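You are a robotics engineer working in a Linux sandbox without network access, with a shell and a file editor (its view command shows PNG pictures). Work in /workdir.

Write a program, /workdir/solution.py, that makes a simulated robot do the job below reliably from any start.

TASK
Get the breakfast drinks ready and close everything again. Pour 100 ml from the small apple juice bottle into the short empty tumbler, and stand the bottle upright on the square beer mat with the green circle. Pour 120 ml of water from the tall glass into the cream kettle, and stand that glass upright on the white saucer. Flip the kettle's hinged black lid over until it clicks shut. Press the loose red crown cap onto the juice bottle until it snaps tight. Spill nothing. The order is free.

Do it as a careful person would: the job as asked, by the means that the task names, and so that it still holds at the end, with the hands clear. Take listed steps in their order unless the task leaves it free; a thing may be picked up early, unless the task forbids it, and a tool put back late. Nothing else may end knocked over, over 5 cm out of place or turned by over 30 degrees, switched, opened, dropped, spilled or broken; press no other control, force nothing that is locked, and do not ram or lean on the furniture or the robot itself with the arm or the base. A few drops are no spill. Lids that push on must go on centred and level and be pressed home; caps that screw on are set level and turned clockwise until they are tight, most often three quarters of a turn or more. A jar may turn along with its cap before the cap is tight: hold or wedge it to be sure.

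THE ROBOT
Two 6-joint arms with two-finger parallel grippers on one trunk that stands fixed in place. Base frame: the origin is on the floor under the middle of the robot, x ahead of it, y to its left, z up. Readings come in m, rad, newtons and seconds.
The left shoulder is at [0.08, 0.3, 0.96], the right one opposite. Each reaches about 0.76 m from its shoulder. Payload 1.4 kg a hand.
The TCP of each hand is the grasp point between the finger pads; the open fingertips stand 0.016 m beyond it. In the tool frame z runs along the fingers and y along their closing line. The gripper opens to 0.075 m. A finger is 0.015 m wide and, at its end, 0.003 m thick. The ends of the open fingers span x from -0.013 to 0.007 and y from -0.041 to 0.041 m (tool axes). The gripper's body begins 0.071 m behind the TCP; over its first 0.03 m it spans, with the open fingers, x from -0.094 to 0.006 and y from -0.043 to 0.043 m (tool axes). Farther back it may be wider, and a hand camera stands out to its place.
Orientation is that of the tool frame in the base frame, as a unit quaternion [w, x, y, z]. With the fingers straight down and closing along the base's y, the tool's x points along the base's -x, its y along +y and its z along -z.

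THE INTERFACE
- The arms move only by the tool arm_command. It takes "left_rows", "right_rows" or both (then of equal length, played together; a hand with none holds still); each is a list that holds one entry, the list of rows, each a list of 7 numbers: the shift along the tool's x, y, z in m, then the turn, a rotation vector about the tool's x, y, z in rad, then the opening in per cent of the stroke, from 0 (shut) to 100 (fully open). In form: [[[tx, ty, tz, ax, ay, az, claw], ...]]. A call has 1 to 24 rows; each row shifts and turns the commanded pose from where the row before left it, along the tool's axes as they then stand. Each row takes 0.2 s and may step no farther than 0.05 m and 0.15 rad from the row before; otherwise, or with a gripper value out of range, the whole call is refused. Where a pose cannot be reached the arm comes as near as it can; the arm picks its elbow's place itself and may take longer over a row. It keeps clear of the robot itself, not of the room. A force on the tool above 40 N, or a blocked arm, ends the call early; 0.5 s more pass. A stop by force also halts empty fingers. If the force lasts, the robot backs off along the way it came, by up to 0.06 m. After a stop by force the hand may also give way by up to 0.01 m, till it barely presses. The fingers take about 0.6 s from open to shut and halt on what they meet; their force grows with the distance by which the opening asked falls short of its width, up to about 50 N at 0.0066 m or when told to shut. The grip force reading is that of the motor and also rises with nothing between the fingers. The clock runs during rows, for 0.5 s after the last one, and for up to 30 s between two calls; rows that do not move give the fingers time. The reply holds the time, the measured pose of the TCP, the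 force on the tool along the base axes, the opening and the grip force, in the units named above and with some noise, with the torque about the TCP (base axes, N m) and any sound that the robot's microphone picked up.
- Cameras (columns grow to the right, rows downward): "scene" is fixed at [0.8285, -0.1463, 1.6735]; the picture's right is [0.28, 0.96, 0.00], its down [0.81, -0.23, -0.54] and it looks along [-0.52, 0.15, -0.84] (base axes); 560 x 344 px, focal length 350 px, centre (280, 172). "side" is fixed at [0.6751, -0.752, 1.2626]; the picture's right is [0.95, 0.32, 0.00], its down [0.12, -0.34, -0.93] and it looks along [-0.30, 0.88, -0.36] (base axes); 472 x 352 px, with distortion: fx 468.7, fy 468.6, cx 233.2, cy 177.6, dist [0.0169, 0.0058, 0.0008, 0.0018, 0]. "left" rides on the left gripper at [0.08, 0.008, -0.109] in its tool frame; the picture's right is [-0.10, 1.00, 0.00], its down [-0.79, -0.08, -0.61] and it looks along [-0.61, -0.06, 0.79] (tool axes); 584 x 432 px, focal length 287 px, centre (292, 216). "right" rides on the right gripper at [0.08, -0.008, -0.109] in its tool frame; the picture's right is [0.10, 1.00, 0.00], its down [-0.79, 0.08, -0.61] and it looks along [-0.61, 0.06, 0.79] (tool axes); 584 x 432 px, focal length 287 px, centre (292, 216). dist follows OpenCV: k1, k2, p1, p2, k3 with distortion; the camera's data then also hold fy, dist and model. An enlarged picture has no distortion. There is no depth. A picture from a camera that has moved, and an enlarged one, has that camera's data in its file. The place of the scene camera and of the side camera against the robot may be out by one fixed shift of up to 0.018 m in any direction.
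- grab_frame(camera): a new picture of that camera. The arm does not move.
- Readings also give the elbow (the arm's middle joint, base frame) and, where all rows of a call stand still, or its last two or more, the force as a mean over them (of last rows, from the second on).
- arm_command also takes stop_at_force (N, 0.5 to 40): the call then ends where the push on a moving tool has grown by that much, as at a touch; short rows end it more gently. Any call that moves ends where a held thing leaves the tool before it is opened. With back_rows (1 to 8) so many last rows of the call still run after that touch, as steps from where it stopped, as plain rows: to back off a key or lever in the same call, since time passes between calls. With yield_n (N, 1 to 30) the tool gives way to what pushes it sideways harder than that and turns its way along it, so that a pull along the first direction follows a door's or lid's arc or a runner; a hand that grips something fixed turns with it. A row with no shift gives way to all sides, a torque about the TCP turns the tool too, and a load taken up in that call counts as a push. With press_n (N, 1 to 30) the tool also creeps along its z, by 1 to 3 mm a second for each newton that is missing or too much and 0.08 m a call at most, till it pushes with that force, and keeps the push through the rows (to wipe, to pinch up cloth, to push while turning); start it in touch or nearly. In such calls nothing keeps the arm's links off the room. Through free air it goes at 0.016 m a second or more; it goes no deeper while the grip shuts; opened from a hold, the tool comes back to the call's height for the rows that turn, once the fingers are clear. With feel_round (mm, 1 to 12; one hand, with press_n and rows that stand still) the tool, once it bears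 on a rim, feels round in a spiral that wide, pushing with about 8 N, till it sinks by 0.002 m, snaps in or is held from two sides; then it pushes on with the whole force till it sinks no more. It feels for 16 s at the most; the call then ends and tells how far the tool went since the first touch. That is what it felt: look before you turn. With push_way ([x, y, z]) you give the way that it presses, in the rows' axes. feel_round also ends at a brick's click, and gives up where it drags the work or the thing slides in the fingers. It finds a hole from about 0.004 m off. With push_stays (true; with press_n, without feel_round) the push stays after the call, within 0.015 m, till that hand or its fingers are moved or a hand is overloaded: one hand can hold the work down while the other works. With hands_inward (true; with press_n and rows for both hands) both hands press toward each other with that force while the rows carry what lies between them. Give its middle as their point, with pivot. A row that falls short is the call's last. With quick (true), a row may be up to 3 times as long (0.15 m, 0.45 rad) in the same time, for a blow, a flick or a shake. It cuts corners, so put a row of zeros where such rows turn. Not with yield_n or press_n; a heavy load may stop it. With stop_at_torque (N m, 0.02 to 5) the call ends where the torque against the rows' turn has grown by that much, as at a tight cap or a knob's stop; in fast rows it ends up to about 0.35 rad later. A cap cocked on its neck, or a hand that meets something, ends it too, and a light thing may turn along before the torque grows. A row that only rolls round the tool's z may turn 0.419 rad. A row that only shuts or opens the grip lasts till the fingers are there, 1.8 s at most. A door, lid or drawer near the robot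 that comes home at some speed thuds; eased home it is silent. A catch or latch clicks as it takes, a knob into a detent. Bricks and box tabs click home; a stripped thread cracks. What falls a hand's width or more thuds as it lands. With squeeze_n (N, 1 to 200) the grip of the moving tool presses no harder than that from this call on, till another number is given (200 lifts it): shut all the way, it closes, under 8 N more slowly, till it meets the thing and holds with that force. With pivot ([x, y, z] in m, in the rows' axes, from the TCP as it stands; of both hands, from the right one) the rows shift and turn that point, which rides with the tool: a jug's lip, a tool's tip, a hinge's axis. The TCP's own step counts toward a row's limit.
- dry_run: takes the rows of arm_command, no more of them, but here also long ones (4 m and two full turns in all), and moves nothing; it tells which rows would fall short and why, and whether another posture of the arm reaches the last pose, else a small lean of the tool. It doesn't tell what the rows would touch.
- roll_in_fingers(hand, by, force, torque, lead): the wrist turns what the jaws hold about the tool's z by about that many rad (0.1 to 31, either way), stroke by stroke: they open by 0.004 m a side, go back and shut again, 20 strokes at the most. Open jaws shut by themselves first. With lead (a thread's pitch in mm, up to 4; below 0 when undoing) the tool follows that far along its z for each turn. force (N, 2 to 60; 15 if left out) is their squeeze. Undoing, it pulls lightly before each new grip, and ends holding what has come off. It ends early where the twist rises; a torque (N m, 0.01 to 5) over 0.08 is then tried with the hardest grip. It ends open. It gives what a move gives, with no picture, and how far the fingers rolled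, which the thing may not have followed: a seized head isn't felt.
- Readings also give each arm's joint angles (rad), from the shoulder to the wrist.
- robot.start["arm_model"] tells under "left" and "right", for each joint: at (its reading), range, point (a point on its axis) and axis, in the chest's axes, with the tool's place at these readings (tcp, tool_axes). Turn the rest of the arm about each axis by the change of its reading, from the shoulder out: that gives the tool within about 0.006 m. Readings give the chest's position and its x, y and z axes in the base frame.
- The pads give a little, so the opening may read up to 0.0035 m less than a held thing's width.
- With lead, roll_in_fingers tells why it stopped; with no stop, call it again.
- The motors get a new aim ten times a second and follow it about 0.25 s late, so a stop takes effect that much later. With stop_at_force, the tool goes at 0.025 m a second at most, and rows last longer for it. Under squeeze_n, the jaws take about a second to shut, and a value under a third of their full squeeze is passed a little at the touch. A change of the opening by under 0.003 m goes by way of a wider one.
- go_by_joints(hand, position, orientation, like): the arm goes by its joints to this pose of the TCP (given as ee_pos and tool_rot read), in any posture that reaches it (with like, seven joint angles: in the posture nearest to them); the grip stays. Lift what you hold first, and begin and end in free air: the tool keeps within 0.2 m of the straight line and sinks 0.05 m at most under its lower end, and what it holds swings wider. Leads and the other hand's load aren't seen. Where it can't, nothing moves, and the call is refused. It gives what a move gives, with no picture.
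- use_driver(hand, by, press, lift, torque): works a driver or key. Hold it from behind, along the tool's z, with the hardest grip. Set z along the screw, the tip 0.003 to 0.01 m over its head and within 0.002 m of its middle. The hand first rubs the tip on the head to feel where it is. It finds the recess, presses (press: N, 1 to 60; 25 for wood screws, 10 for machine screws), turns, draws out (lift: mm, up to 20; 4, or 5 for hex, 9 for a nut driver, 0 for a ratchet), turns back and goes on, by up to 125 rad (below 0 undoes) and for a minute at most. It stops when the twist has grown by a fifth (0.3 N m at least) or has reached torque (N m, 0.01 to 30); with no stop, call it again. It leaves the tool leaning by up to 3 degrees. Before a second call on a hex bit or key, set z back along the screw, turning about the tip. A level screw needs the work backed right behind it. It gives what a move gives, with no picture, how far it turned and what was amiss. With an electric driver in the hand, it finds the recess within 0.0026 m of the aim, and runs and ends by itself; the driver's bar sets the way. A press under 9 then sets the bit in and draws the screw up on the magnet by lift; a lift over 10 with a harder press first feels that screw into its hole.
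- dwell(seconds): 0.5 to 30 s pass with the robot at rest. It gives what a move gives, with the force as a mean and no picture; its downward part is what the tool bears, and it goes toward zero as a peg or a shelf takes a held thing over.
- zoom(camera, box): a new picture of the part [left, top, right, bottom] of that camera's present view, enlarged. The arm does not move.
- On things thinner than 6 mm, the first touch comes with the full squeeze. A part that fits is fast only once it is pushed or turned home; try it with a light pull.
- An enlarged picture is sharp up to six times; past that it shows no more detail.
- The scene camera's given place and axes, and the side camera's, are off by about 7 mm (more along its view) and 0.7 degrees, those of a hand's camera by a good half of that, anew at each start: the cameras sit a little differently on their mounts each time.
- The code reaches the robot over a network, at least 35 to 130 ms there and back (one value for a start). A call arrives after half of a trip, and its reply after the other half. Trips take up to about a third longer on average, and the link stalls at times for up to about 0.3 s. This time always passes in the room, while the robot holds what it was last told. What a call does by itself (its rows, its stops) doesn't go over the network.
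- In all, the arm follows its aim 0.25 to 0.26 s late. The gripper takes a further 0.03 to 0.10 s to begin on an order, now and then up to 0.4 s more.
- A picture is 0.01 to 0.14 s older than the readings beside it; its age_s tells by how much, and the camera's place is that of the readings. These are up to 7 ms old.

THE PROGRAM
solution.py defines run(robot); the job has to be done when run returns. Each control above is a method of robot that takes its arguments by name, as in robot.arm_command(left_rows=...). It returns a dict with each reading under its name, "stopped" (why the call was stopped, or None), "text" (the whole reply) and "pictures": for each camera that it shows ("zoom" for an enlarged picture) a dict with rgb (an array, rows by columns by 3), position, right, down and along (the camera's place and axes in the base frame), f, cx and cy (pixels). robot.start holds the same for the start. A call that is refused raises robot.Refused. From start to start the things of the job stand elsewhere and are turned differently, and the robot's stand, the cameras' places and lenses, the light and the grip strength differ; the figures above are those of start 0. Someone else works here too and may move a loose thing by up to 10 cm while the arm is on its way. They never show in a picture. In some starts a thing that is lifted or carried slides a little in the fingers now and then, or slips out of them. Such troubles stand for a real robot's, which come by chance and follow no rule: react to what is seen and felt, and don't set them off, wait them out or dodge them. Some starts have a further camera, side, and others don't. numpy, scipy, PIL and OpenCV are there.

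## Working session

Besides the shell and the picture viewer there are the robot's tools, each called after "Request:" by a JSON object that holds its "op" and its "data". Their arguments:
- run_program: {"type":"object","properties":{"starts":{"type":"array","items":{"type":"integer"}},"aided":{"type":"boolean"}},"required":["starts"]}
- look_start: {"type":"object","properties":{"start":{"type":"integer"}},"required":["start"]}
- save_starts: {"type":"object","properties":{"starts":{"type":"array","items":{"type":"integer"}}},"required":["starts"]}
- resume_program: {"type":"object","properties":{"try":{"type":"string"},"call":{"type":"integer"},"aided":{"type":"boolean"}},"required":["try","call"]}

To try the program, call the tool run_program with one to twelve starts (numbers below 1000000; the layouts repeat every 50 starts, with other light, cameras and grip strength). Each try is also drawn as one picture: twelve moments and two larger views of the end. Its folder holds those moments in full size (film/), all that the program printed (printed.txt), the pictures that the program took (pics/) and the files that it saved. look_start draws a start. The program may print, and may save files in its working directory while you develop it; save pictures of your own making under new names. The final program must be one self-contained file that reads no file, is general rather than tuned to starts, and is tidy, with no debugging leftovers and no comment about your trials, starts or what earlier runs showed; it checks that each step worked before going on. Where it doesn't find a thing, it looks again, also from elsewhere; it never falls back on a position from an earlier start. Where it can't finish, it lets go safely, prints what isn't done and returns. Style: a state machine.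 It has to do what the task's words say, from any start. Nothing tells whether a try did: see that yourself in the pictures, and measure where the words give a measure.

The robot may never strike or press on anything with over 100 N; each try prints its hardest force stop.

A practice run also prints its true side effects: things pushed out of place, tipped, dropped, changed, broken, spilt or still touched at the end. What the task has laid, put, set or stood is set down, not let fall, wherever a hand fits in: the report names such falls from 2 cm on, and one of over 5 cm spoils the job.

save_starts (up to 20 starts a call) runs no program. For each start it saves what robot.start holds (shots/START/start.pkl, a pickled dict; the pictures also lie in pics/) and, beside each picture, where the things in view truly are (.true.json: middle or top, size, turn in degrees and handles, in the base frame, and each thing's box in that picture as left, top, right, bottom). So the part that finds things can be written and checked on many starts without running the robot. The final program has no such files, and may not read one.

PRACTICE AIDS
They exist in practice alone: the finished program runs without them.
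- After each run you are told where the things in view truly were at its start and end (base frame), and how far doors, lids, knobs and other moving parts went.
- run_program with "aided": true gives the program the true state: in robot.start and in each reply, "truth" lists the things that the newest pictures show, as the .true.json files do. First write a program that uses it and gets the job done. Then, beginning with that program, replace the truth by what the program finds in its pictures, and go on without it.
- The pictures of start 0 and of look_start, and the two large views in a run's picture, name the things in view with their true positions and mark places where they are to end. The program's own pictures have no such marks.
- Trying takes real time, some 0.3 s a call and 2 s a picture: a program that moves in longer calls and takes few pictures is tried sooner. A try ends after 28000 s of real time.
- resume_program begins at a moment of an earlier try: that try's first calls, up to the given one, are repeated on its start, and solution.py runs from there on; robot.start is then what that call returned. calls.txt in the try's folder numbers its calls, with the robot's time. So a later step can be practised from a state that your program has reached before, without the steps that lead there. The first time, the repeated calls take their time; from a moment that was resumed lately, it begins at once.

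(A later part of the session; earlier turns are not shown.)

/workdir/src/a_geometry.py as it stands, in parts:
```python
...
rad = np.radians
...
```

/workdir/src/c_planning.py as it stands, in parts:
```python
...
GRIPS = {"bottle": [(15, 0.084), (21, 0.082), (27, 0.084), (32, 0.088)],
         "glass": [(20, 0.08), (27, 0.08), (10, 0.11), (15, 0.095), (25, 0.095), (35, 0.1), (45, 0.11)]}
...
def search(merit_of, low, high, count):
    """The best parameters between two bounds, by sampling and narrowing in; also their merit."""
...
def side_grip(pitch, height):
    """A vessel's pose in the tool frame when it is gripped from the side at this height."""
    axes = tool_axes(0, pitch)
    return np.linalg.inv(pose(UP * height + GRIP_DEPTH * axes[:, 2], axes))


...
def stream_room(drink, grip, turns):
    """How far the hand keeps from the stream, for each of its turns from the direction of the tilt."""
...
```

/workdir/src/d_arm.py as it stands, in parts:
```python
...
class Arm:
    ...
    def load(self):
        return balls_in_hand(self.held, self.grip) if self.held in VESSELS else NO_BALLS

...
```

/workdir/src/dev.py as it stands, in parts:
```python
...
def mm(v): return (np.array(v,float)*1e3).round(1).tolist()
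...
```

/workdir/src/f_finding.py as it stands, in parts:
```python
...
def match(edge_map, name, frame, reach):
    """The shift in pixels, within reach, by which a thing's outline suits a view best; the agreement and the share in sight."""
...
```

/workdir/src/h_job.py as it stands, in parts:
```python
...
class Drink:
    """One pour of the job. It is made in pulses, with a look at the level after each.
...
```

```bash
cd /workdir; W=175 tools/lg 046_start58 240 388 "lift|ready|STATE (clear|choose)|MOVED|lookout|grip glass" | head -90
```

```text
[240] lift 0.04 borne 4.4 of 4.7 tool err [0.7, -0.4, 0.9] true err [-1.2, -2.5, -0.9, 'tilt 0.5/1']
[241] lift 0.06 borne 4.7 of 4.7 tool err [0.3, 0.1, 1.1] true err [-1.7, -2.1, -0.7, 'tilt 0.3/1']
[242] grip glass swing 0 slide 0 q 0.43 seen 0.35 err [-1.7, -2.1, -0.7, 'tilt 0.3/1']
[242] STATE carry_to_receiver glass t 315.2
[243] locate kettle ['scene'] reach 0.035 moved [1.4, 0.8, 0.0] q 0.74 seen 1.00 err [-1.4, -1.2, -3.6]
[243] presence kettle q 0.73 seen 1.00 ratio 1.00
[244] locate tumbler ['scene'] reach 0.035 moved [-3.4, -3.2, 0.0] q 0.69 seen 1.00 err [-0.7, -1.2]
[244] presence tumbler q 0.64 seen 1.00 ratio 1.00
[245] locate bottle ['scene'] reach 0.035 moved [0.6, -2.0, 0.0] q 0.52 seen 1.00 err [-1.5, 1.7]
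[245] presence bottle q 0.49 seen 1.00 ratio 1.00
[245] pour plan [31.5] way/turn [122. -89.] [61.6, 12.8]
[246] STATE pour_pulse glass t 320.8
[247] locate kettle ['scene'] reach 0.035 moved [4.8, -1.0, 0.0] q 0.44 seen 0.18 err [2.0, -3.0, -0.9]
[247] presence kettle q 0.73 seen 0.18 ratio 0.99
[248] lookout kettle left merit -0.20 [0.485 0.0352 1.1006]
[250] locate kettle ['scene', 'left'] reach 0.13 moved [0.0, 5.0, 0.0] q 0.56 seen 1.19 err [-2.8, 3.0, 0.5]
[252] locate kettle ['scene', 'left', 'scene', 'left'] reach 0.008 moved [0.0, 0.0, 0.0] q 0.56 seen 2.38 err [-2.8, 3.0, 0.0]
[252] found kettle q 0.56 seen 2.37
[253] STATE carry_to_receiver glass t 331.9
[254] locate kettle ['scene'] reach 0.035 moved [4.0, -5.0, 0.0] q 0.45 seen 0.18 err [1.2, -2.0, -1.6]
[254] presence kettle q 0.72 seen 0.18 ratio 0.95
[255] locate tumbler ['scene'] reach 0.035 moved [-3.4, -3.2, 0.0] q 0.69 seen 1.00 err [-0.7, -1.2]
[255] presence tumbler q 0.64 seen 1.00 ratio 1.00
[256] locate bottle ['scene'] reach 0.035 moved [0.0, -2.6, 0.0] q 0.52 seen 1.00 err [-2.1, 1.1]
[256] presence bottle q 0.49 seen 1.00 ratio 1.00
[256] pour plan [31.5] way/turn [122. -89.] [61.6, 12.8]
[257] STATE pour_pulse glass t 333.3
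[258] locate kettle ['scene'] reach 0.035 moved [4.0, -5.0, 0.0] q 0.47 seen 0.19 err [1.2, -2.0, -1.6]
[258] presence kettle q 0.73 seen 0.20 ratio 1.03
[259] lookout kettle left merit -0.20 [0.485 0.0402 1.1006]
[261] locate kettle ['scene', 'left'] reach 0.13 moved [0.0, 0.0, 0.0] q 0.54 seen 1.16 err [-2.8, 3.0, 0.0]
[263] locate kettle ['scene', 'left', 'scene', 'left'] reach 0.008 moved [0.0, 0.0, 0.0] q 0.54 seen 2.35 err [-2.8, 3.0, 0.0]
[263] found kettle q 0.56 seen 2.38
[266] locate kettle ['scene'] reach 0.035 moved [0.6, -5.6, 0.0] q 0.76 seen 0.42 err [-2.2, -2.6, -140.6]
[266] presence kettle q 0.76 seen 0.42 ratio 0.99
[269] before ready: tool err [-0.0, -0.4, 3.2] tilt miss -0.47
[270] ready: tool err [0.7, -0.3, 1.0] tilt miss 0.24 true err [-1.3, 1.4, -4.1, 'tilt 54.2/55']
[270] PULSE glass start 54.0 peak 79.07 rows 23 error 0.00 expect 90.0 from 195.1
[273] grip glass swing 0 slide 0 q 0.00 seen 0.00 err [-1.0, -3.0, -1.1, 'tilt 1.0/3']
[275] level glass ['scene'] 0.0360 50.2 ml q 0.00 seen 0.00 rival 0.00
[275] STATE carry_to_stand glass t 360.9
[276] locate kettle ['scene'] reach 0.035 moved [-2.4, -5.6, 0.0] q 0.50 seen 0.21 err [-5.2, -2.6, -4.5]
[276] presence kettle q 0.74 seen 0.21 ratio 1.01
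[277] locate tumbler ['scene'] reach 0.035 moved [-3.4, -3.2, 0.0] q 0.69 seen 1.00 err [-0.7, -1.2]
[277] presence tumbler q 0.63 seen 1.00 ratio 1.00
[278] locate bottle ['scene'] reach 0.035 moved [0.6, -2.0, 0.0] q 0.52 seen 1.00 err [-1.5, 1.7]
[278] presence bottle q 0.49 seen 1.00 ratio 1.00
[278] ### STRAY saucer ('carry_to_stand', 'glass') [34.0, -41.9, 0.0]
[278] stand plan [33.1]
[280] grip glass swing 0 slide 0 q 0.46 seen 0.34 err [-1.2, -0.0, -1.5, 'tilt 0.2/2']
[282] level glass ['scene'] 0.0360 50.2 ml q 0.00 seen 0.00 rival 0.00
[282] lookout glass left merit -0.16 [ 0.4195 -0.1317 1.0457]
[287] level glass ['scene', 'left'] 0.0560 95.6 ml q 0.70 seen 0.79 rival 0.59
[287] POURED glass 99.5 (expected 90.0) error now 0.86
[287] STATE carry_to_receiver glass t 380.4
[288] locate kettle ['scene'] reach 0.035 moved [0.6, -4.4, 0.0] q 0.74 seen 0.96 err [-2.2, -1.4, 0.9]
[288] presence kettle q 0.74 seen 0.95 ratio 0.99
[289] locate tumbler ['scene'] reach 0.035 moved [-3.4, -3.2, 0.0] q 0.70 seen 1.00 err [-0.7, -1.2]
[289] presence tumbler q 0.64 seen 1.00 ratio 0.99
[290] locate bottle ['scene'] reach 0.035 moved [0.6, -2.0, 0.0] q 0.52 seen 1.00 err [-1.5, 1.7]
[290] presence bottle q 0.49 seen 1.00 ratio 1.00
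[290] pour plan [31.5] way/turn [122. -89.] [61.6, 12.8]
[291] STATE pour_pulse glass t 384.3
[292] locate kettle ['scene'] reach 0.035 moved [4.0, -5.0, 0.0] q 0.46 seen 0.19 err [1.2, -2.0, -1.6]
[292] presence kettle q 0.70 seen 0.20 ratio 1.00
[293] lookout kettle left merit -0.20 [0.485 0.0402 1.1006]
[295] locate kettle ['scene', 'left'] reach 0.13 moved [0.0, 0.0, 0.0] q 0.54 seen 1.18 err [-2.8, 3.0, 0.0]
[297] locate kettle ['scene', 'left', 'scene', 'left'] reach 0.008 moved [0.0, -0.6, 0.0] q 0.55 seen 2.36 err [-2.8, 2.4, 0.0]
[297] found kettle q 0.56 seen 2.38
[300] locate kettle ['scene'] reach 0.035 moved [0.6, -4.4, 0.0] q 0.80 seen 0.41 err [-2.2, -2.0, -140.3]
[300] presence kettle q 0.78 seen 0.42 ratio 0.99
[306] before ready: tool err [0.7, -0.7, 5.1] tilt miss -0.12
[307] ready: tool err [-0.0, -0.0, 0.8] tilt miss 0.18 true err [-0.8, 0.7, -4.0, 'tilt 66.1/67']
[307] PULSE glass start 65.9 peak 81.55 rows 11 error 0.86 expect 20.5 from 95.6
[310] grip glass swing 0 slide 0 q 0.00 seen 0.00 err [1.0, -1.3, 0.2, 'tilt 0.7/4']
[312] level glass ['scene'] 0.0228 20.5 ml q 0.00 seen 0.00 rival 0.00
[312] STATE carry_to_stand glass t 412.1
[313] locate kettle ['scene'] reach 0.035 moved [0.0, -5.0, 0.0] q 0.51 seen 0.20 err [-2.8, -2.6, -3.1]
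[313] presence kettle q 0.77 seen 0.20 ratio 0.98
[314] locate tumbler ['scene'] reach 0.035 moved [-3.4, -3.2, 0.0] q 0.69 seen 1.00 err [-0.7, -1.2]
[314] presence tumbler q 0.63 seen 1.00 ratio 0.99
[315] locate bottle ['scene'] reach 0.035 moved [0.6, -2.0, 0.0] q 0.52 seen 1.00 err [-1.5, 1.7]
[315] presence bottle q 0.49 seen 1.00 ratio 1.00
[315] stand plan [33.1]
[317] grip glass swing -16 slide 0 q 0.56 seen 0.26 err [11.7, 7.2, 0.7, 'tilt 16.1/6']
[319] level glass ['scene'] 0.0228 20.5 ml q 0.00 seen 0.00 rival 0.00
[319] lookout glass left merit -0.16 [ 0.3871 -0.1383 1.0237]
[324] level glass ['scene', 'left'] 0.0228 20.5 ml q 0.00 seen 0.00 rival 0.00
[324] lookout glass left merit -0.46 [0.3558 0.0683 1.2234]
[329] level glass ['scene', 'left', 'left'] 0.0228 20.5 ml q 0.00 seen 0.00 rival 0.00
```

```bash
cd /workdir; W=175 tools/lg 046_start58 330 388 "locate|presence|STATE (clear|choose)|MOVED|lookout" | head -40; grep -h " plan glass" runs/046_start58/out.txt;  grep -h "down:" runs/046_*/out.txt runs/045_*/out.txt | sed -E 's/.*true err//' | tr '\n' ' ' | cut -c1-2500
```

```text
[330] locate saucer ['scene'] reach 0.035 moved [-8.6, -17.4, 0.0] q 0.42 seen 0.44 err [23.1, -60.4]
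[330] presence saucer q 0.21 seen 0.31 ratio 0.37
[331] lookout saucer left merit -0.28 [ 0.367 -0.1361 0.8529]
[334] locate saucer ['scene', 'left'] reach 0.13 moved [-35.0, 41.4, 0.0] q 0.91 seen 0.98 err [-3.3, -1.6]
[336] locate saucer ['scene', 'left', 'scene', 'left'] reach 0.008 moved [0.0, 0.0, 0.0] q 0.86 seen 1.96 err [-3.3, -1.6]
[336] found saucer q 0.85 seen 1.98
[338] STATE carry_to_stand glass t 460.7
[339] locate kettle ['scene'] reach 0.035 moved [0.6, -3.8, 0.0] q 0.75 seen 0.95 err [-2.2, -1.4, 0.9]
[339] presence kettle q 0.75 seen 0.95 ratio 1.00
[340] locate tumbler ['scene'] reach 0.035 moved [-3.4, -3.2, 0.0] q 0.69 seen 1.00 err [-0.7, -1.2]
[340] presence tumbler q 0.64 seen 1.00 ratio 1.00
[341] locate bottle ['scene'] reach 0.035 moved [0.6, -2.0, 0.0] q 0.52 seen 1.00 err [-1.5, 1.7]
[341] presence bottle q 0.49 seen 1.00 ratio 1.00
[341] stand plan [32.8]
[343] grip glass swing -2 slide 0 q 0.23 seen 0.69 err [5.8, 2.1, 0.9, 'tilt 2.3/7']
[345] level glass ['scene'] 0.0228 20.5 ml q 0.00 seen 0.00 rival 0.00
[345] lookout glass left merit -0.18 [ 0.4323 -0.0848 1.0473]
[350] level glass ['scene', 'left'] 0.0228 20.5 ml q 0.00 seen 0.00 rival 0.00
[350] lookout glass left merit -0.71 [0.4223 0.0935 1.1607]
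[355] level glass ['scene', 'left', 'left'] 0.0228 20.5 ml q 0.00 seen 0.00 rival 0.00
[356] locate saucer ['scene'] reach 0.035 moved [0.6, 0.0, 0.0] q 0.89 seen 0.67 err [-2.7, -1.6]
[356] presence saucer q 0.84 seen 0.67 ratio 1.00
[362] down: tool err [1.7, 0.9, 3.9] true err [5.1, 1.7, 0.8, 'tilt 1.3/7']
[362] !!! MOVED highball glass [0.425, -0.21, 0.83] [0.435, -0.212, 0.827] arm_command
[364] STATE clear_hands glass t 500.8
[366] STATE choose glass t 506.7
[366] STATE check_drink glass t 506.7
[367] locate kettle ['scene'] reach 0.035 moved [0.6, -3.8, 0.0] q 0.75 seen 1.00 err [-2.2, -1.4, 0.9]
[367] presence kettle q 0.75 seen 1.00 ratio 1.00
[368] locate tumbler ['scene'] reach 0.035 moved [-3.4, -3.2, 0.0] q 0.69 seen 1.00 err [-0.7, -1.2]
[368] presence tumbler q 0.64 seen 1.00 ratio 0.99
[369] locate bottle ['scene'] reach 0.035 moved [0.6, -2.0, 0.0] q 0.52 seen 1.00 err [-1.5, 1.7]
[369] presence bottle q 0.49 seen 1.00 ratio 1.00
[370] locate glass ['scene'] reach 0.035 moved [0.0, -5.2, 0.0] q 0.65 seen 1.00 err [-3.3, -0.7]
[370] presence glass q 0.58 seen 1.00 ratio 0.98
[372] level glass ['scene'] 0.0228 20.5 ml q 0.00 seen 0.00 rival 0.00
[372] lookout glass left merit -0.13 [ 0.4086 -0.1395 0.9391]
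[377] level glass ['scene', 'left'] 0.0468 74.5 ml q 0.69 seen 1.00 rival 0.58
[377] POURED glass 120.6 (expected 120.0) error now 0.90
[378] lookout glass left merit -0.13 [ 0.4086 -0.1395 0.9391]
[206]    plan glass right [31.0] [4.9, 0.0, 109.1] pitch 10
[224]    plan glass right [31.1] [4.9, 0.0, 109.1] pitch 10
 [1.2, -1.7, -0.2, 'tilt 0.6/1']  [0.1, -1.3, 1.8, 'tilt 0.6/0']  [-2.0, 4.2, -3.2, 'tilt 0.3/0']  [1.1, -7.1, 1.2, 'tilt 0.9/1']  [1.2, 1.9, 0.5, 'tilt 0.8/1']  [0.5, 1.5, -3.9, 'tilt 0.2/1']  [-2.7, 4.6, -1.3, 'tilt 0.6/1']  [-7.7, 5.0, 3.3, 'tilt 1.5/2']  [-2.2, 3.8, -1.0, 'tilt 0.7/1']  [5.1, 1.7, 0.8, 'tilt 1.3/7']  [-1.5, 3.8, -1.7, 'tilt 0.6/1']  [-1.6, -1.2, -0.8, 'tilt 0.2/0']  [-2.0, -0.7, 1.4, 'tilt 0.3/0']  [-0.7, 6.1, -0.3, 'tilt 0.6/0']  [-3.6, -1.6, -4.3, 'tilt 0.6/0']  [0.7, -2.7, -1.1, 'tilt 0.5/1']  [-0.3, -1.9, -1.9, 'tilt 0.9/1']  [-3.9, 1.7, -4.5, 'tilt 0.4/1']  [-4.0, -0.5, -4.0, 'tilt 0.2/2']  [2.8, -1.9, 6.6, 'tilt 1.7/1']  [-0.9, -3.6, 2.6, 'tilt 0.8/0']  [0.3, 0.5, 1.9, 'tilt 0.8/1']  [0.5, -0.1, 1.9, 'tilt 0.9/1']  [2.1, -5.7, -3.6, 'tilt 0.4/1']  [-1.9, 3.0, -2.2, 'tilt 0.3/2']  [-3.5, -3.0, -1.4, 'tilt 0.4/1']  [-2.2, 1.4, 2.6, 'tilt 1.1/1']  [-0.4, 1.2, 1.5, 'tilt 0.3/1']  [-0.1, -2.5, -0.4, 'tilt 1.2/0']  [-1.4, -2.9, -0.7, 'tilt 0.9/1']  [-0.7, -4.0, -5.1, 'tilt 0.2/0']  [0.5, -1.3, -1.9, 'tilt 0.6/1']  [-1.2, 2.8, 2.9, 'tilt 1.7/1']  [-4.7, -0.4, 0.7, 'tilt 1.3/3']  [-1.2, -1.8, -1.0, 'tilt 0.6/1']  [-1.6, -1.4, -0.9, 'tilt 1.1/1']  [-0.5, -7.9, 7.4, 'tilt 2.5/2']  [-0.8, 2.5, -1.5, 'tilt 0.3/0']  [1.8, -8.1, -3.6, 'tilt 0.2/1']  [1.1, -6.3, 2.1, 'tilt 1.2/1']  [0.5, 1.1, -2.7, 'tilt 0.1/0'] 
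```

View /workdir/runs/046_start58/film.png

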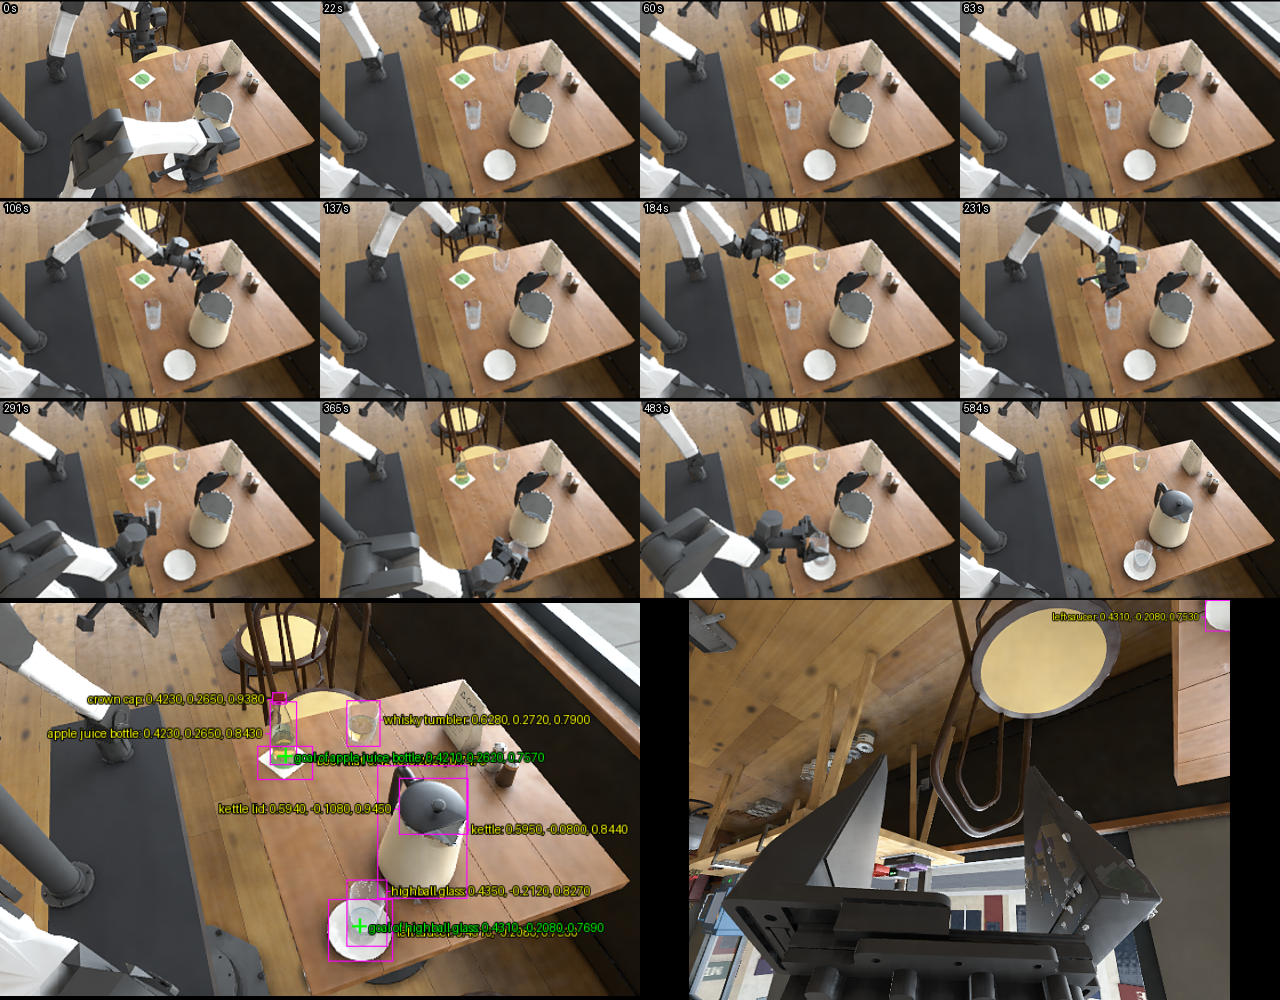

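```bash
cd /workdir; ls runs/046_start58/pics | grep right | grep png | tr '\n' ' ' | cut -c1-900; python3 - <<'E'
from PIL import Image
import glob
fs=sorted(glob.glob('/workdir/runs/046_start58/pics/*_right.png'))
import re
pick=[fs[0]]+[min(fs,key=lambda f:abs(int(re.search(r'/(\d+)_',f.split('pics')[1])[1])-c)) for c in (246,272,309,364,420)]
im=Image.new('RGB',(584*3//2+ 584*3//2,432*2))
for i,f in enumerate(pick): im.paste(Image.open(f),(i%3*584,i//3*432)); print(f)
im.resize((1314,648)).save('/workdir/view/m.png')
E
```

```text
000_right.png 024_right.png 026_right.png 028_right.png 031_right.png 033_right.png 095_right.png 149_right.png 440_right.png 
/workdir/runs/046_start58/pics/000_right.png
/workdir/runs/046_start58/pics/149_right.png
/workdir/runs/046_start58/pics/149_right.png
/workdir/runs/046_start58/pics/440_right.png
/workdir/runs/046_start58/pics/440_right.png
/workdir/runs/046_start58/pics/440_right.png
```

View /workdir/view/m.png

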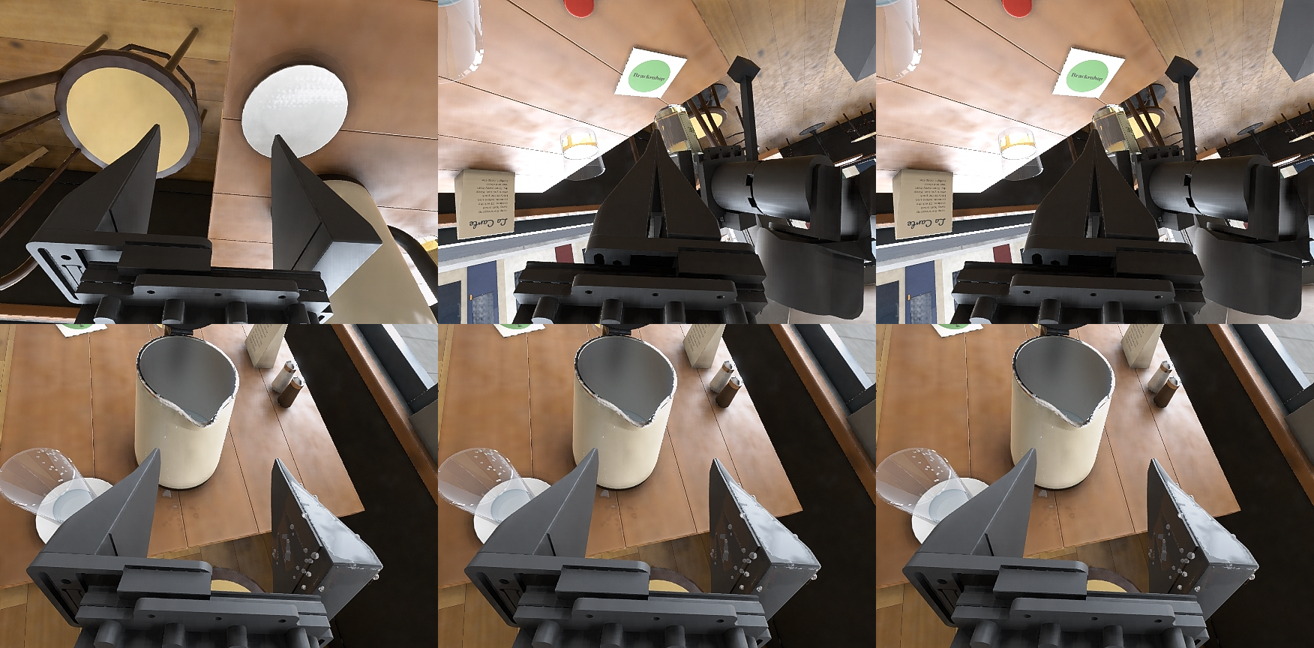

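```bash
cd /workdir; cat > /tmp/w1.py <<'E'
from PIL import Image, ImageDraw
import glob,re,sys
runs=sorted(r for p in sys.argv[1:] for r in glob.glob('/workdir/runs/'+p))
W,H=270,170; C=5
im=Image.new('RGB',(W*C,H*((len(runs)+C-1)//C)))
for i,r in enumerate(runs):
    f=Image.open(r+'/film.png').convert('RGB').crop((690,700,1230,1000)).resize((W,H-20))
    try:
        t=open(r+'/out.txt').read(); pl=re.findall(r'plan glass (\w+) \S+ \[\S+ \S+ (\S+)\] pitch (\d+)',t)[-1]
        pp=re.findall(r'STATE carry_to_receiver glass.*?pour plan \S+ way/turn \[ *(\S+) +(\S+)\] (.*?)\n',t,re.S)[-1]
        s='%s %s h%s p%s t%s %s'%(r[-11:].replace('start',''),pl[0][0],pl[1],pl[2],pp[1],pp[2])
    except Exception: s=r[-11:]
    im.paste(f,(i%C*W,i//C*H+20)); ImageDraw.Draw(im).text((i%C*W+2,i//C*H+6),s,fill='yellow')
im.save('/workdir/view/m.png')
E
python3 /tmp/w1.py '045_*' '046_*'
```

```text
(no output)
```

View /workdir/view/m.png

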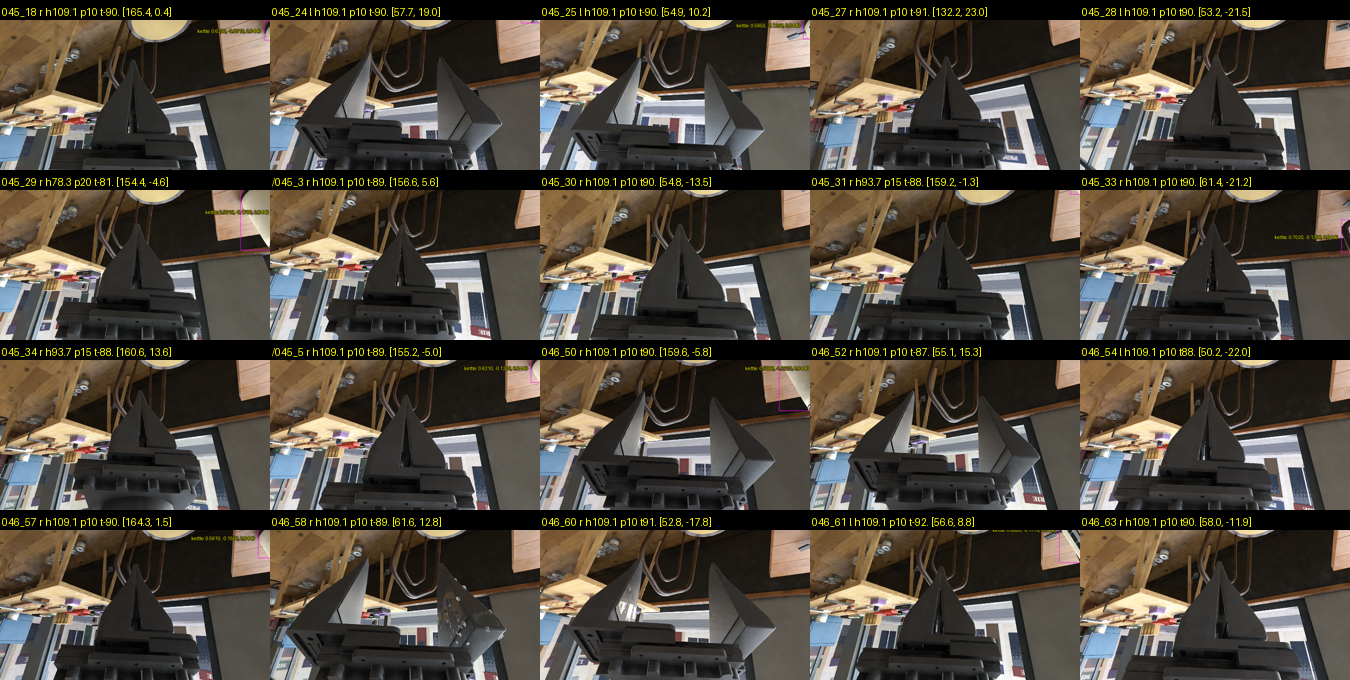

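```bash
cd /workdir; cat tools/lib.py | head -30; cat tools/plantest.py; cat > /tmp/s1.py <<'E'
exec(open('/workdir/tools/lib.py').read())
D={"bottle": Drink("bottle", "tumbler", "mat", amount=100, first_pulse=72, ready_tilt=rad(69), most_tilt=rad(96), flow=24),
   "glass": Drink("glass", "kettle", "saucer", amount=120, first_pulse=90, ready_tilt=rad(54), most_tilt=rad(85), flow=28)}
turns=rad(np.array([60,75,90,105,120.]))
for n in D:
  for p,h in GRIPS[n]+([(12,.1),(17,.088),(15,.1)] if n=='glass' else []): print(n,p,h,mm(stream_room(D[n],side_grip(rad(p),h),turns)))
E
OMP_NUM_THREADS=1 python3 /tmp/s1.py; grep -E "grip glass|ready: tool err.*true|PULSE glass" runs/046_start60/out.txt | cut -c1-170
```

```text
import sys,os; sys.path.insert(0,'/workdir/tools')
from runio import load,pics
from mont import mont
from truth import truth,start
import pickle,glob,time
for _f in os.environ.get('MODS','a_geometry b_things c_planning d_arm e_views f_finding g_table h_job').split():
    exec(compile(open('/workdir/src/%s.py'%_f).read(),_f,'exec'))
np.set_printoptions(precision=2,suppress=True,linewidth=220)
_d=open('/workdir/src/dev.py').read()
exec(_d[_d.index('NAMES='):_d.index('#END')])
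def say(*a): pass
TRUE={};LAST={}
def rd(r,h):
    w,x,y,z=r[h+'_tool_rot']; return pose(r[h+'_ee_pos'],Rotation.from_quat([x,y,z,w]).as_matrix())
def dots(im,px,col=(0,255,255),k=1,r=1):
    for u in np.reshape(px,(-1,2)):
        if np.all(np.abs(u)<5000): cv2.circle(im,tuple(int(v) for v in ((u+0.5)*k-0.5)*16),int(r*16),col,-1,cv2.LINE_AA,4)
    return im
def survey_views(run):
    P=pics(run); V=[]; st=load(run)[0][2]
    for p in P:
        if p['i']==0: continue
        v=View(p['cam'],p); v.zoomed=p['zoom']; v.state=p['state']
        if v.name in SIDE:
            r=rd(p['state'],v.name); v.joints=Chain(v.name).joints(r); v.on_tool=np.linalg.inv(r)@v.given
        B=[]
        for h in SIDE:
            c,r=Chain(h).balls(Chain(h).joints(rd(p['state'],h)),hand_balls(p['state'][h+'_width'])); B.append(np.column_stack([c,r]))
        v.robot_balls=np.vstack(B); V.append(v)
    return V,{h:Chain(h).joints(rd(st,h)) for h in SIDE}
exec(open('/workdir/tools/lib.py').read())
class Fake:
    def __init__(s,n): s.start=start(n)
def setup(n):
    J=Job(Fake(n)); T=J.table
    for h,a in J.arms.items(): a.motors=PARKED[h]; a.goal=a.tool; a.width=a.opening=0.0
    for k,f in things_of(truth(n)).items(): f[2,3]=TABLE_Z; T.note(k,f)
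    return J,T
def leg(T,h,a,b,balls,load=NO_BALLS):
    sp=T.space(h); p=sp.route(a,b,balls,load)
    return 'NONE' if p is None else '%d'%(sp.room(p,balls,load).min()*1e3)
if __name__=='__main__':
  for n in range(int(sys.argv[1]),35,int(sys.argv[2])):
    t0=time.time(); J,T=setup(n); J.order_parts(); line='%2d'%n
    for part in J.to_do[1:]:
        if part in J.drinks:
            d=J.drinks[part]; m,h,g=plan_transfer(T,d); park=J.arms[h].goal
            t1,a1,m1=plan_stand(T.space(h,[part]),part,T.place(part),g); r=[leg(T,h,park,shifted(t1,a1),hand_balls())]; T.things.pop(part)
            P=plan_pour(T.space(h),d,T.place(d.receiver),g); m2=P.merit; up=(P.vessel_pose(np.zeros(1))@np.linalg.inv(g))[0]
            t3,a3,m3=plan_stand(T.space(h,[d.stand]),part,T.seat(d.stand),g); hb,ld=hand_balls(0.06),balls_in_hand(part,g)
            r+=[leg(T,h,shifted(t1,HOVER*UP),up,hb,ld),leg(T,h,up,shifted(t3,HOVER*UP),hb,ld)]; T.note(part,pose(T.seat(d.stand))); r.append(leg(T,h,shifted(t3,a3),park,hand_balls()))
            line+=' | %s%s p%2.0f %2.0f %2.0f %2.0f t%4.0f g%3.0f [%s]'%(part[0],h[0],np.degrees(np.arcsin(-g[2,2])),m1*1e3,m2*1e3,m3*1e3,np.degrees(P.turn),P.gap*1e3,' '.join(r))
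        elif part=='cap':
            m,h,g=plan_capping(T); (t1,m1),(t2,m2)=plan_cap(T.space(h,['cap']),T.place('cap'),g),plan_cap(T.space(h,['cap','bottle']),T.place('bottle')+0.19*UP,g); park=J.arms[h].goal; hb=hand_balls(0.05)
            r=[leg(T,h,park,shifted(t1,0.05*UP),hb)]; T.things.pop('cap'); r+=[leg(T,h,shifted(t1,0.05*UP),shifted(t2,0.045*UP),hb),leg(T,h,shifted(t2,0.04*UP),park,hb)]
            line+=' | c%s p%2.0f %2.0f %2.0f [%s]'%(h[0],np.degrees(np.arccos(-g[2,2])),m1*1e3,m2*1e3,' '.join(r))
        else:
            K=T.things['kettle']; c,m,h=max([(*plan_lid(T.space(h,['lid']),K),h) for h in SIDE],key=lambda x:x[1]); park=J.arms[h].goal
            r=[leg(T,h,park,lid_stroke(K,c,LID_BEHIND),hand_balls(0))]; T.lid_angle=0.0; r.append(leg(T,h,lid_stroke(K,c,rad(70)),park,hand_balls(0)))
            line+=' | l%s %2.0f [%s]'%(h[0],m*1e3,' '.join(r))
    print(line,'%.0fs'%(time.time()-t0),flush=True)
bottle 15 0.084 [37.0, 32.7, 25.5, 16.5, 7.6]
bottle 21 0.082 [28.7, 23.6, 16.5, 8.6, 2.1]
bottle 27 0.084 [18.7, 12.8, 5.7, -1.0, -4.4]
bottle 32 0.088 [9.5, 2.8, -4.3, -9.4, -12.8]
glass 20 0.08 [19.9, 11.0, 1.5, -9.9, -22.8]
glass 27 0.08 [8.7, -0.4, -10.2, -21.1, -32.5]
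glass 10 0.11 [23.1, 17.2, 11.1, -0.3, -14.4]
glass 15 0.095 [26.9, 18.8, 9.3, -2.5, -15.9]
glass 25 0.095 [13.2, 3.5, -6.8, -17.9, -30.0]
glass 35 0.1 [-2.9, -13.1, -23.6, -30.6, -27.8]
glass 45 0.11 [-19.2, -28.5, -23.9, -28.7, -26.2]
glass 12 0.1 [28.8, 20.5, 11.1, -0.9, -14.6]
glass 17 0.088 [25.1, 16.0, 6.3, -5.2, -18.6]
glass 15 0.1 [25.9, 17.5, 8.0, -3.9, -17.4]
[78]       grip glass  swing 0 slide 0 q 0.68 seen 0.65 err [0.3, -0.1, 0.1, 'tilt 0.2/0']
[89]    ready: tool err [-0.9, 1.3, -0.3] tilt miss -0.08 true err [-2.0, -0.4, 0.8, 'tilt 53.9/54']
[89]    PULSE glass start 54.0 peak 79.01 rows 23 error 0.00 expect 90.0 from 195.7
[92]       grip glass  swing 0 slide 0 q 0.60 seen 0.94 err [-3.2, 0.4, 2.3, 'tilt 0.6/0']
[108]    ready: tool err [-0.1, -0.3, 0.5] tilt miss 0.16 true err [-1.6, -2.6, -0.2, 'tilt 65.8/65']
[108]    PULSE glass start 65.6 peak 82.33 rows 13 error -0.08 expect 30.9 from 106.6
[111]       grip glass  swing 0 slide 0 q 0.58 seen 0.94 err [-4.1, 0.6, 2.5, 'tilt 0.7/1']
[118]       grip glass  swing 0 slide 0 q 0.64 seen 0.81 err [1.2, -2.1, -1.2, 'tilt 0.8/0']
[130]       grip glass  swing 0 slide 0 q 0.69 seen 0.91 err [-2.4, 2.7, -0.5, 'tilt 0.4/1']
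[262]    ready: tool err [0.8, 0.7, 2.3] tilt miss -0.22 true err [-5.1, 0.4, 2.6, 'tilt 68.9/69']
[287]    ready: tool err [-1.2, -0.8, -2.3] tilt miss 0.03 true err [-3.9, -1.4, 2.9, 'tilt 75.7/76']
```

```bash
cd /workdir; cat > /tmp/w2.py <<'E'
exec(open('/workdir/tools/lib.py').read())
from PIL import Image
run=sys.argv[1]; calls=list(map(int,sys.argv[2:]))
L=load(run); ims=[]
for c in calls:
    for k,p in L[c][2]['pictures'].items(): ims.append(Image.open(p['file']).convert('RGB').resize((430,430))); print(c,k,p['file'])
im=Image.new('RGB',(430*3,430*((len(ims)+2)//3)))
for i,f in enumerate(ims): im.paste(f,(i%3*430,i//3*430))
im.save('/workdir/view/m.png')
E
grep -n zoom runs/046_start58/calls.txt | awk '$1+0>=272 && $1+0<=356' | cut -c1-80 | head -40
```

```text
273:273 359.2 s zoom
275:275 360.9 s zoom
276:276 361.0 s zoom
277:277 361.2 s zoom
278:278 361.4 s zoom
280:280 364.9 s zoom
282:282 366.6 s zoom
285:285 373.6 s zoom
288:288 380.6 s zoom
289:289 380.8 s zoom
290:290 381.0 s zoom
292:292 384.4 s zoom
293:293 384.6 s zoom
296:296 390.0 s zoom
297:297 390.1 s zoom
300:300 398.6 s zoom
310:310 410.4 s zoom
312:312 412.1 s zoom
313:313 412.3 s zoom
314:314 412.4 s zoom
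315:315 412.6 s zoom
317:317 416.1 s zoom
319:319 417.8 s zoom
322:322 425.1 s zoom
327:327 439.2 s zoom
330:330 446.3 s zoom
331:331 446.4 s zoom
335:335 453.7 s zoom
336:336 453.8 s zoom
339:339 460.8 s zoom
340:340 461.0 s zoom
341:341 461.2 s zoom
343:343 464.0 s zoom
345:345 465.7 s zoom
348:348 472.6 s zoom
353:353 486.3 s zoom
356:356 493.3 s zoom
```

```bash
cd /workdir; python3 /tmp/w2.py 046_start58 280 285 317 322 327 348
```

```text
280 zoom /workdir/runs/046_start58/pics/317_zoom.png
285 zoom /workdir/runs/046_start58/pics/322_zoom.png
317 zoom /workdir/runs/046_start58/pics/356_zoom.png
322 zoom /workdir/runs/046_start58/pics/361_zoom.png
327 zoom /workdir/runs/046_start58/pics/367_zoom.png
348 zoom /workdir/runs/046_start58/pics/389_zoom.png
```

View /workdir/view/m.png

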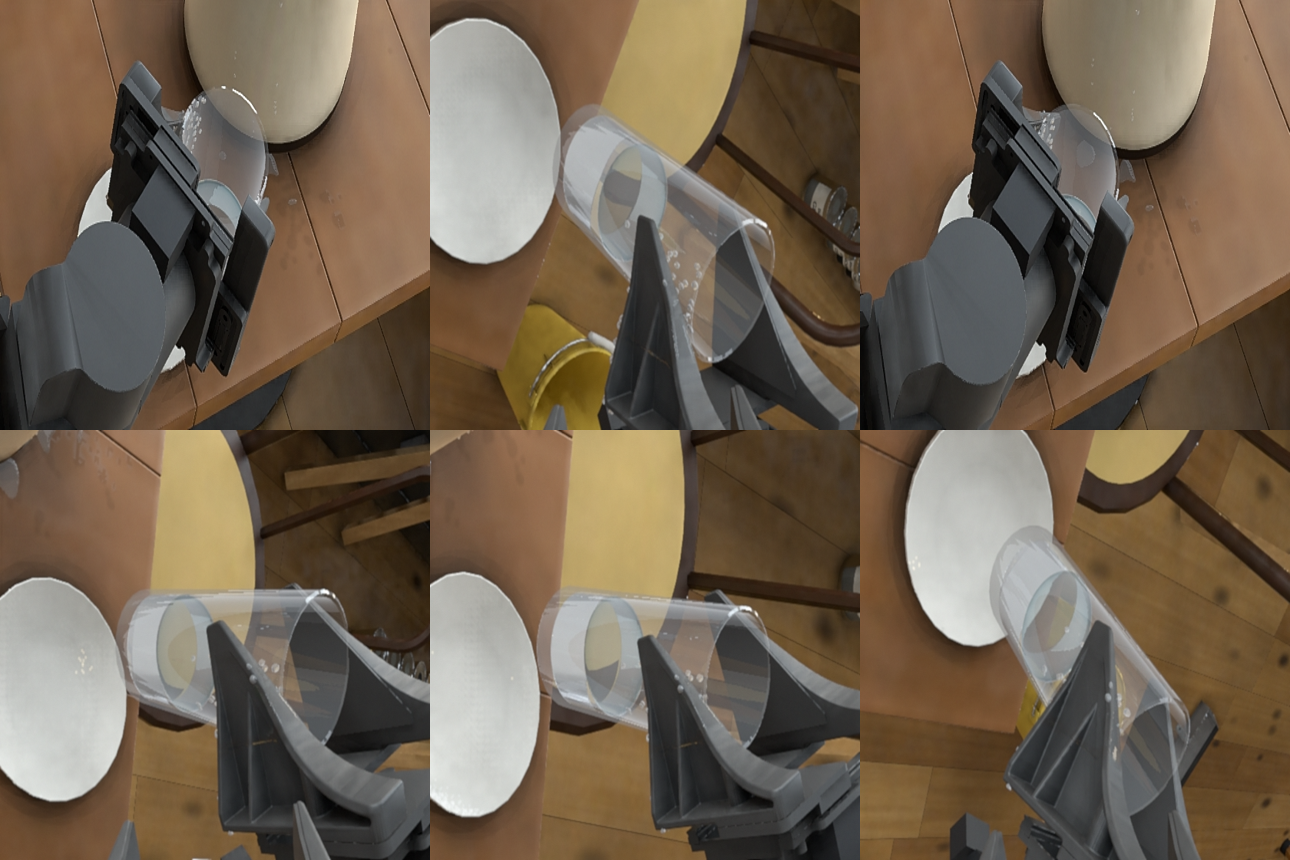

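```bash
cd /workdir; cat /tmp/k2.py; OMP_NUM_THREADS=1 python3 /tmp/k2.py '046_*'; cat src/exp16.py
```

```text
exec(open('/workdir/tools/lib.py').read())
from PIL import Image
import glob
ims=[]
for pat in sys.argv[1:]:
  for r in sorted(glob.glob('/workdir/runs/'+pat)):
    run=r.split('/')[-1]; L=open(r+'/out.txt').read().split('\n')
    pulses=[i for i,l in enumerate(L) if 'PULSE glass' in l]
    if not pulses: continue
    plan=[l for l in L[:pulses[0]] if 'pour plan' in l][-1]; last=int(L[pulses[-1]][1:L[pulses[-1]].index(']')])
    E=[e for e in dumps(run,'locate') if e['name']=='kettle' and e['call']>last]
    if not E: continue
    e=E[min(1,len(E)-1)]; v=e['views'][0]; im=cv2.resize(v.rgb[:,80:480],(380,327)); cv2.putText(im,'%s %s'%(run[4:],plan[plan.index('turn')+5:]),(5,20),0,0.5,(0,0,255),2); ims.append(im)
ims+=[ims[0]*0]*(-len(ims)%4)
Image.fromarray(np.vstack([np.hstack(ims[k:k+4]) for k in range(0,len(ims),4)])).save('/workdir/view/m.png')


def run(robot):
    robot=Rec(robot); J=restore(robot,SNAP); arm,T,d=J.arm,J.table,J.drink
    def z(): T.views_round(['scene'],T.place(d.receiver)+0.04*UP,0.1 if d.vessel=='bottle' else 0.2)
    raised=d.ready_tilt-Pour.LOWERING
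    J.pour.place=J.pour.place+AHEAD*heading(J.pour.way); arm.follow(J.pouring_tools([d.start_tilt]),speed=0.03)
    for k in range(N):
        if k: J.tilt_between(0,raised); J.tip(raised)
        else: J.tip(d.start_tilt)
        J.tilt_between(raised,0); z(); e=d.poured+d.outflow(d.pulse,d.tilt_error)[-1]; J.measure(0)
        if d.unmeasured: d.poured,d.pulse=e,None
SNAP='026_start15_69'; AHEAD=-0.018; N=2
```

View /workdir/view/m.png

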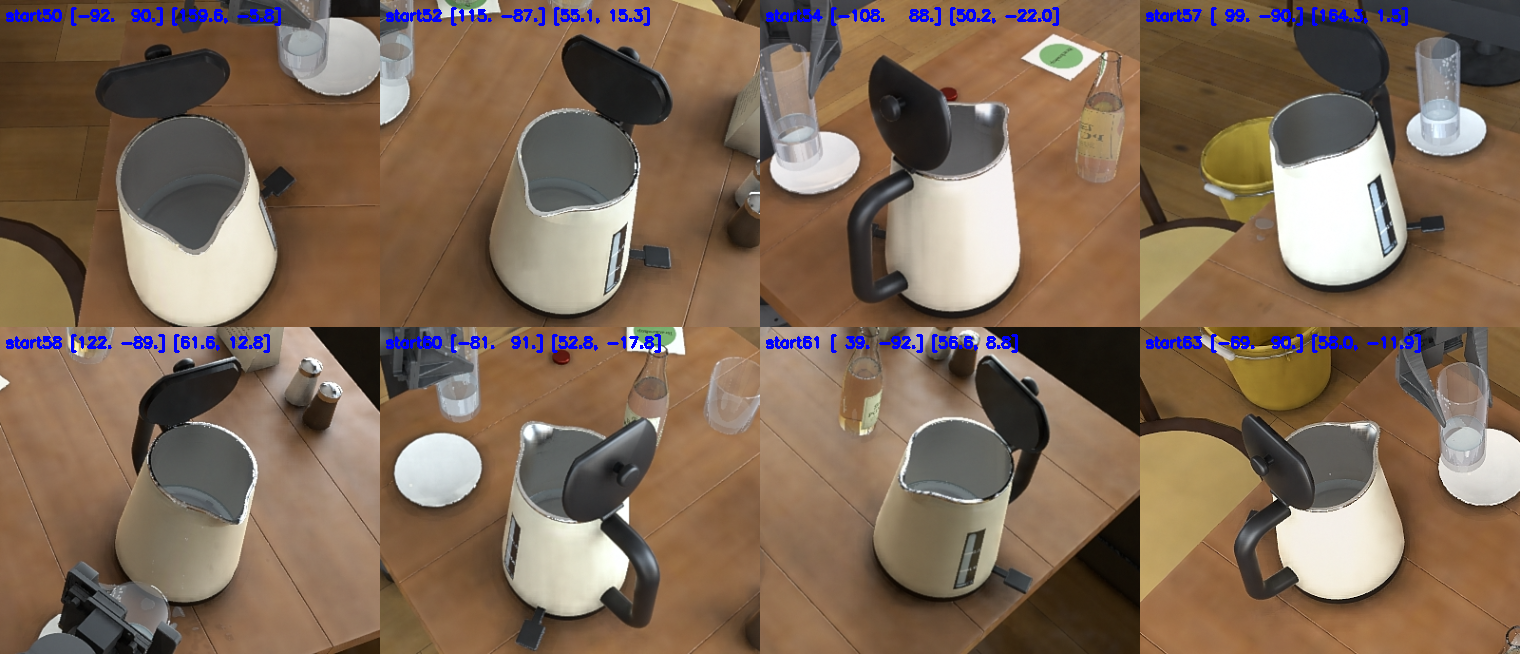

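```bash
cd /workdir; cat > /tmp/p1.py <<'E'
exec(open('/workdir/tools/lib.py').read())
import re
for pat in sys.argv[1:]:
  for r in sorted(glob.glob('/workdir/runs/'+pat)):
    run=os.path.basename(r); L=load(run); T=open(r+'/out.txt').read().split('\n')
    for i,l in enumerate(T):
        m=re.match(r'\[(\d+)\] +PULSE glass (.*)',l)
        if m:
            c=int(m[1])+1; name,kw,e,_=L[c]; rows=np.array(list(kw.values())[0][0]); dt=e['time']-L[c-1][2]['time']
            got=[x for x in T[i:] if 'POURED glass' in x]
            print(run[4:],len(rows),'%.1fs'%(dt-0.2*len(rows)),m[2].replace('error','e').replace('expect','x'),T[i-1].split('true err')[1],got[0].split()[3] if got else '', e['stopped'] or '')
E
OMP_NUM_THREADS=1 python3 /tmp/p1.py '046_*'
```

```text
Traceback (most recent call last):
  File "/tmp/p1.py", line 9, in <module>
    c=int(m[1])+1; name,kw,e,_=L[c]; rows=np.array(list(kw.values())[0][0]); dt=e['time']-L[c-1][2]['time']
                   ^^^^^^^^^^^
ValueError: not enough values to unpack (expected 4, got 3)
```

```bash
cd /workdir; sed -i 's/name,kw,e,_=L\[c\]/name,kw,e=L[c][:3]/' /tmp/p1.py; OMP_NUM_THREADS=1 python3 /tmp/p1.py '046_*'
```

```text
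start50 23 0.8s start 54.0 peak 79.01 rows 23 e 0.00 x 90.0 from 195.7  [-0.0, -2.1, -0.8, 'tilt 54.1/54'] 90.9 
start50 14 0.7s start 65.7 peak 82.54 rows 12 e 0.08 x 29.1 from 104.8  [0.4, -2.6, -1.9, 'tilt 65.8/66'] 122.9 
start52 23 0.8s start 54.0 peak 78.88 rows 23 e 0.00 x 90.0 from 196.9  [-4.3, -1.9, -3.1, 'tilt 54.2/54'] 94.4 
start52 13 0.7s start 65.6 peak 81.74 rows 12 e 0.40 x 25.6 from 102.5  [-4.4, -1.9, -3.2, 'tilt 65.7/66'] 122.4 
start54 24 1.0s start 54.0 peak 78.88 rows 23 e 0.00 x 90.0 from 196.9  [-3.3, 0.7, 1.6, 'tilt 53.8/55'] 100.7 
start54 11 0.7s start 65.8 peak 81.93 rows 10 e 0.97 x 19.3 from 96.2  [-3.4, 0.9, 1.8, 'tilt 65.8/67'] 123.5 
start57 24 0.7s start 54.0 peak 79.01 rows 23 e 0.00 x 90.0 from 195.7  [-6.9, 1.3, 1.0, 'tilt 54.0/54'] 89.7 
start57 13 0.6s start 65.7 peak 82.76 rows 12 e -0.03 x 30.3 from 106.0  [-9.2, 4.6, 1.5, 'tilt 65.6/66'] 122.9 
start58 23 0.8s start 54.0 peak 79.07 rows 23 e 0.00 x 90.0 from 195.1  [-1.3, 1.4, -4.1, 'tilt 54.2/55'] 99.5 
start58 12 0.7s start 65.9 peak 81.55 rows 11 e 0.86 x 20.5 from 95.6  [-0.8, 0.7, -4.0, 'tilt 66.1/67'] 120.6 
start60 23 0.8s start 54.0 peak 79.01 rows 23 e 0.00 x 90.0 from 195.7  [-2.0, -0.4, 0.8, 'tilt 53.9/54'] 89.1 
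start60 14 0.9s start 65.6 peak 82.33 rows 13 e -0.08 x 30.9 from 106.6  [-1.6, -2.6, -0.2, 'tilt 65.8/65'] 119.5 
start61 24 1.1s start 54.0 peak 79.01 rows 23 e 0.00 x 90.0 from 195.7  [1.3, 9.0, 2.9, 'tilt 53.8/54'] 94.3 
start61 13 1.0s start 65.8 peak 81.89 rows 12 e 0.39 x 25.7 from 101.4  [1.0, 8.0, 2.9, 'tilt 65.6/66'] 120.6 
start63 23 0.9s start 54.0 peak 79.01 rows 23 e 0.00 x 90.0 from 195.7  [1.4, -3.3, -4.8, 'tilt 54.2/54'] 94.9 
start63 12 0.7s start 65.8 peak 82.43 rows 11 e 0.44 x 25.1 from 100.8  [1.9, -1.9, -4.6, 'tilt 66.1/66'] 115.5 
```

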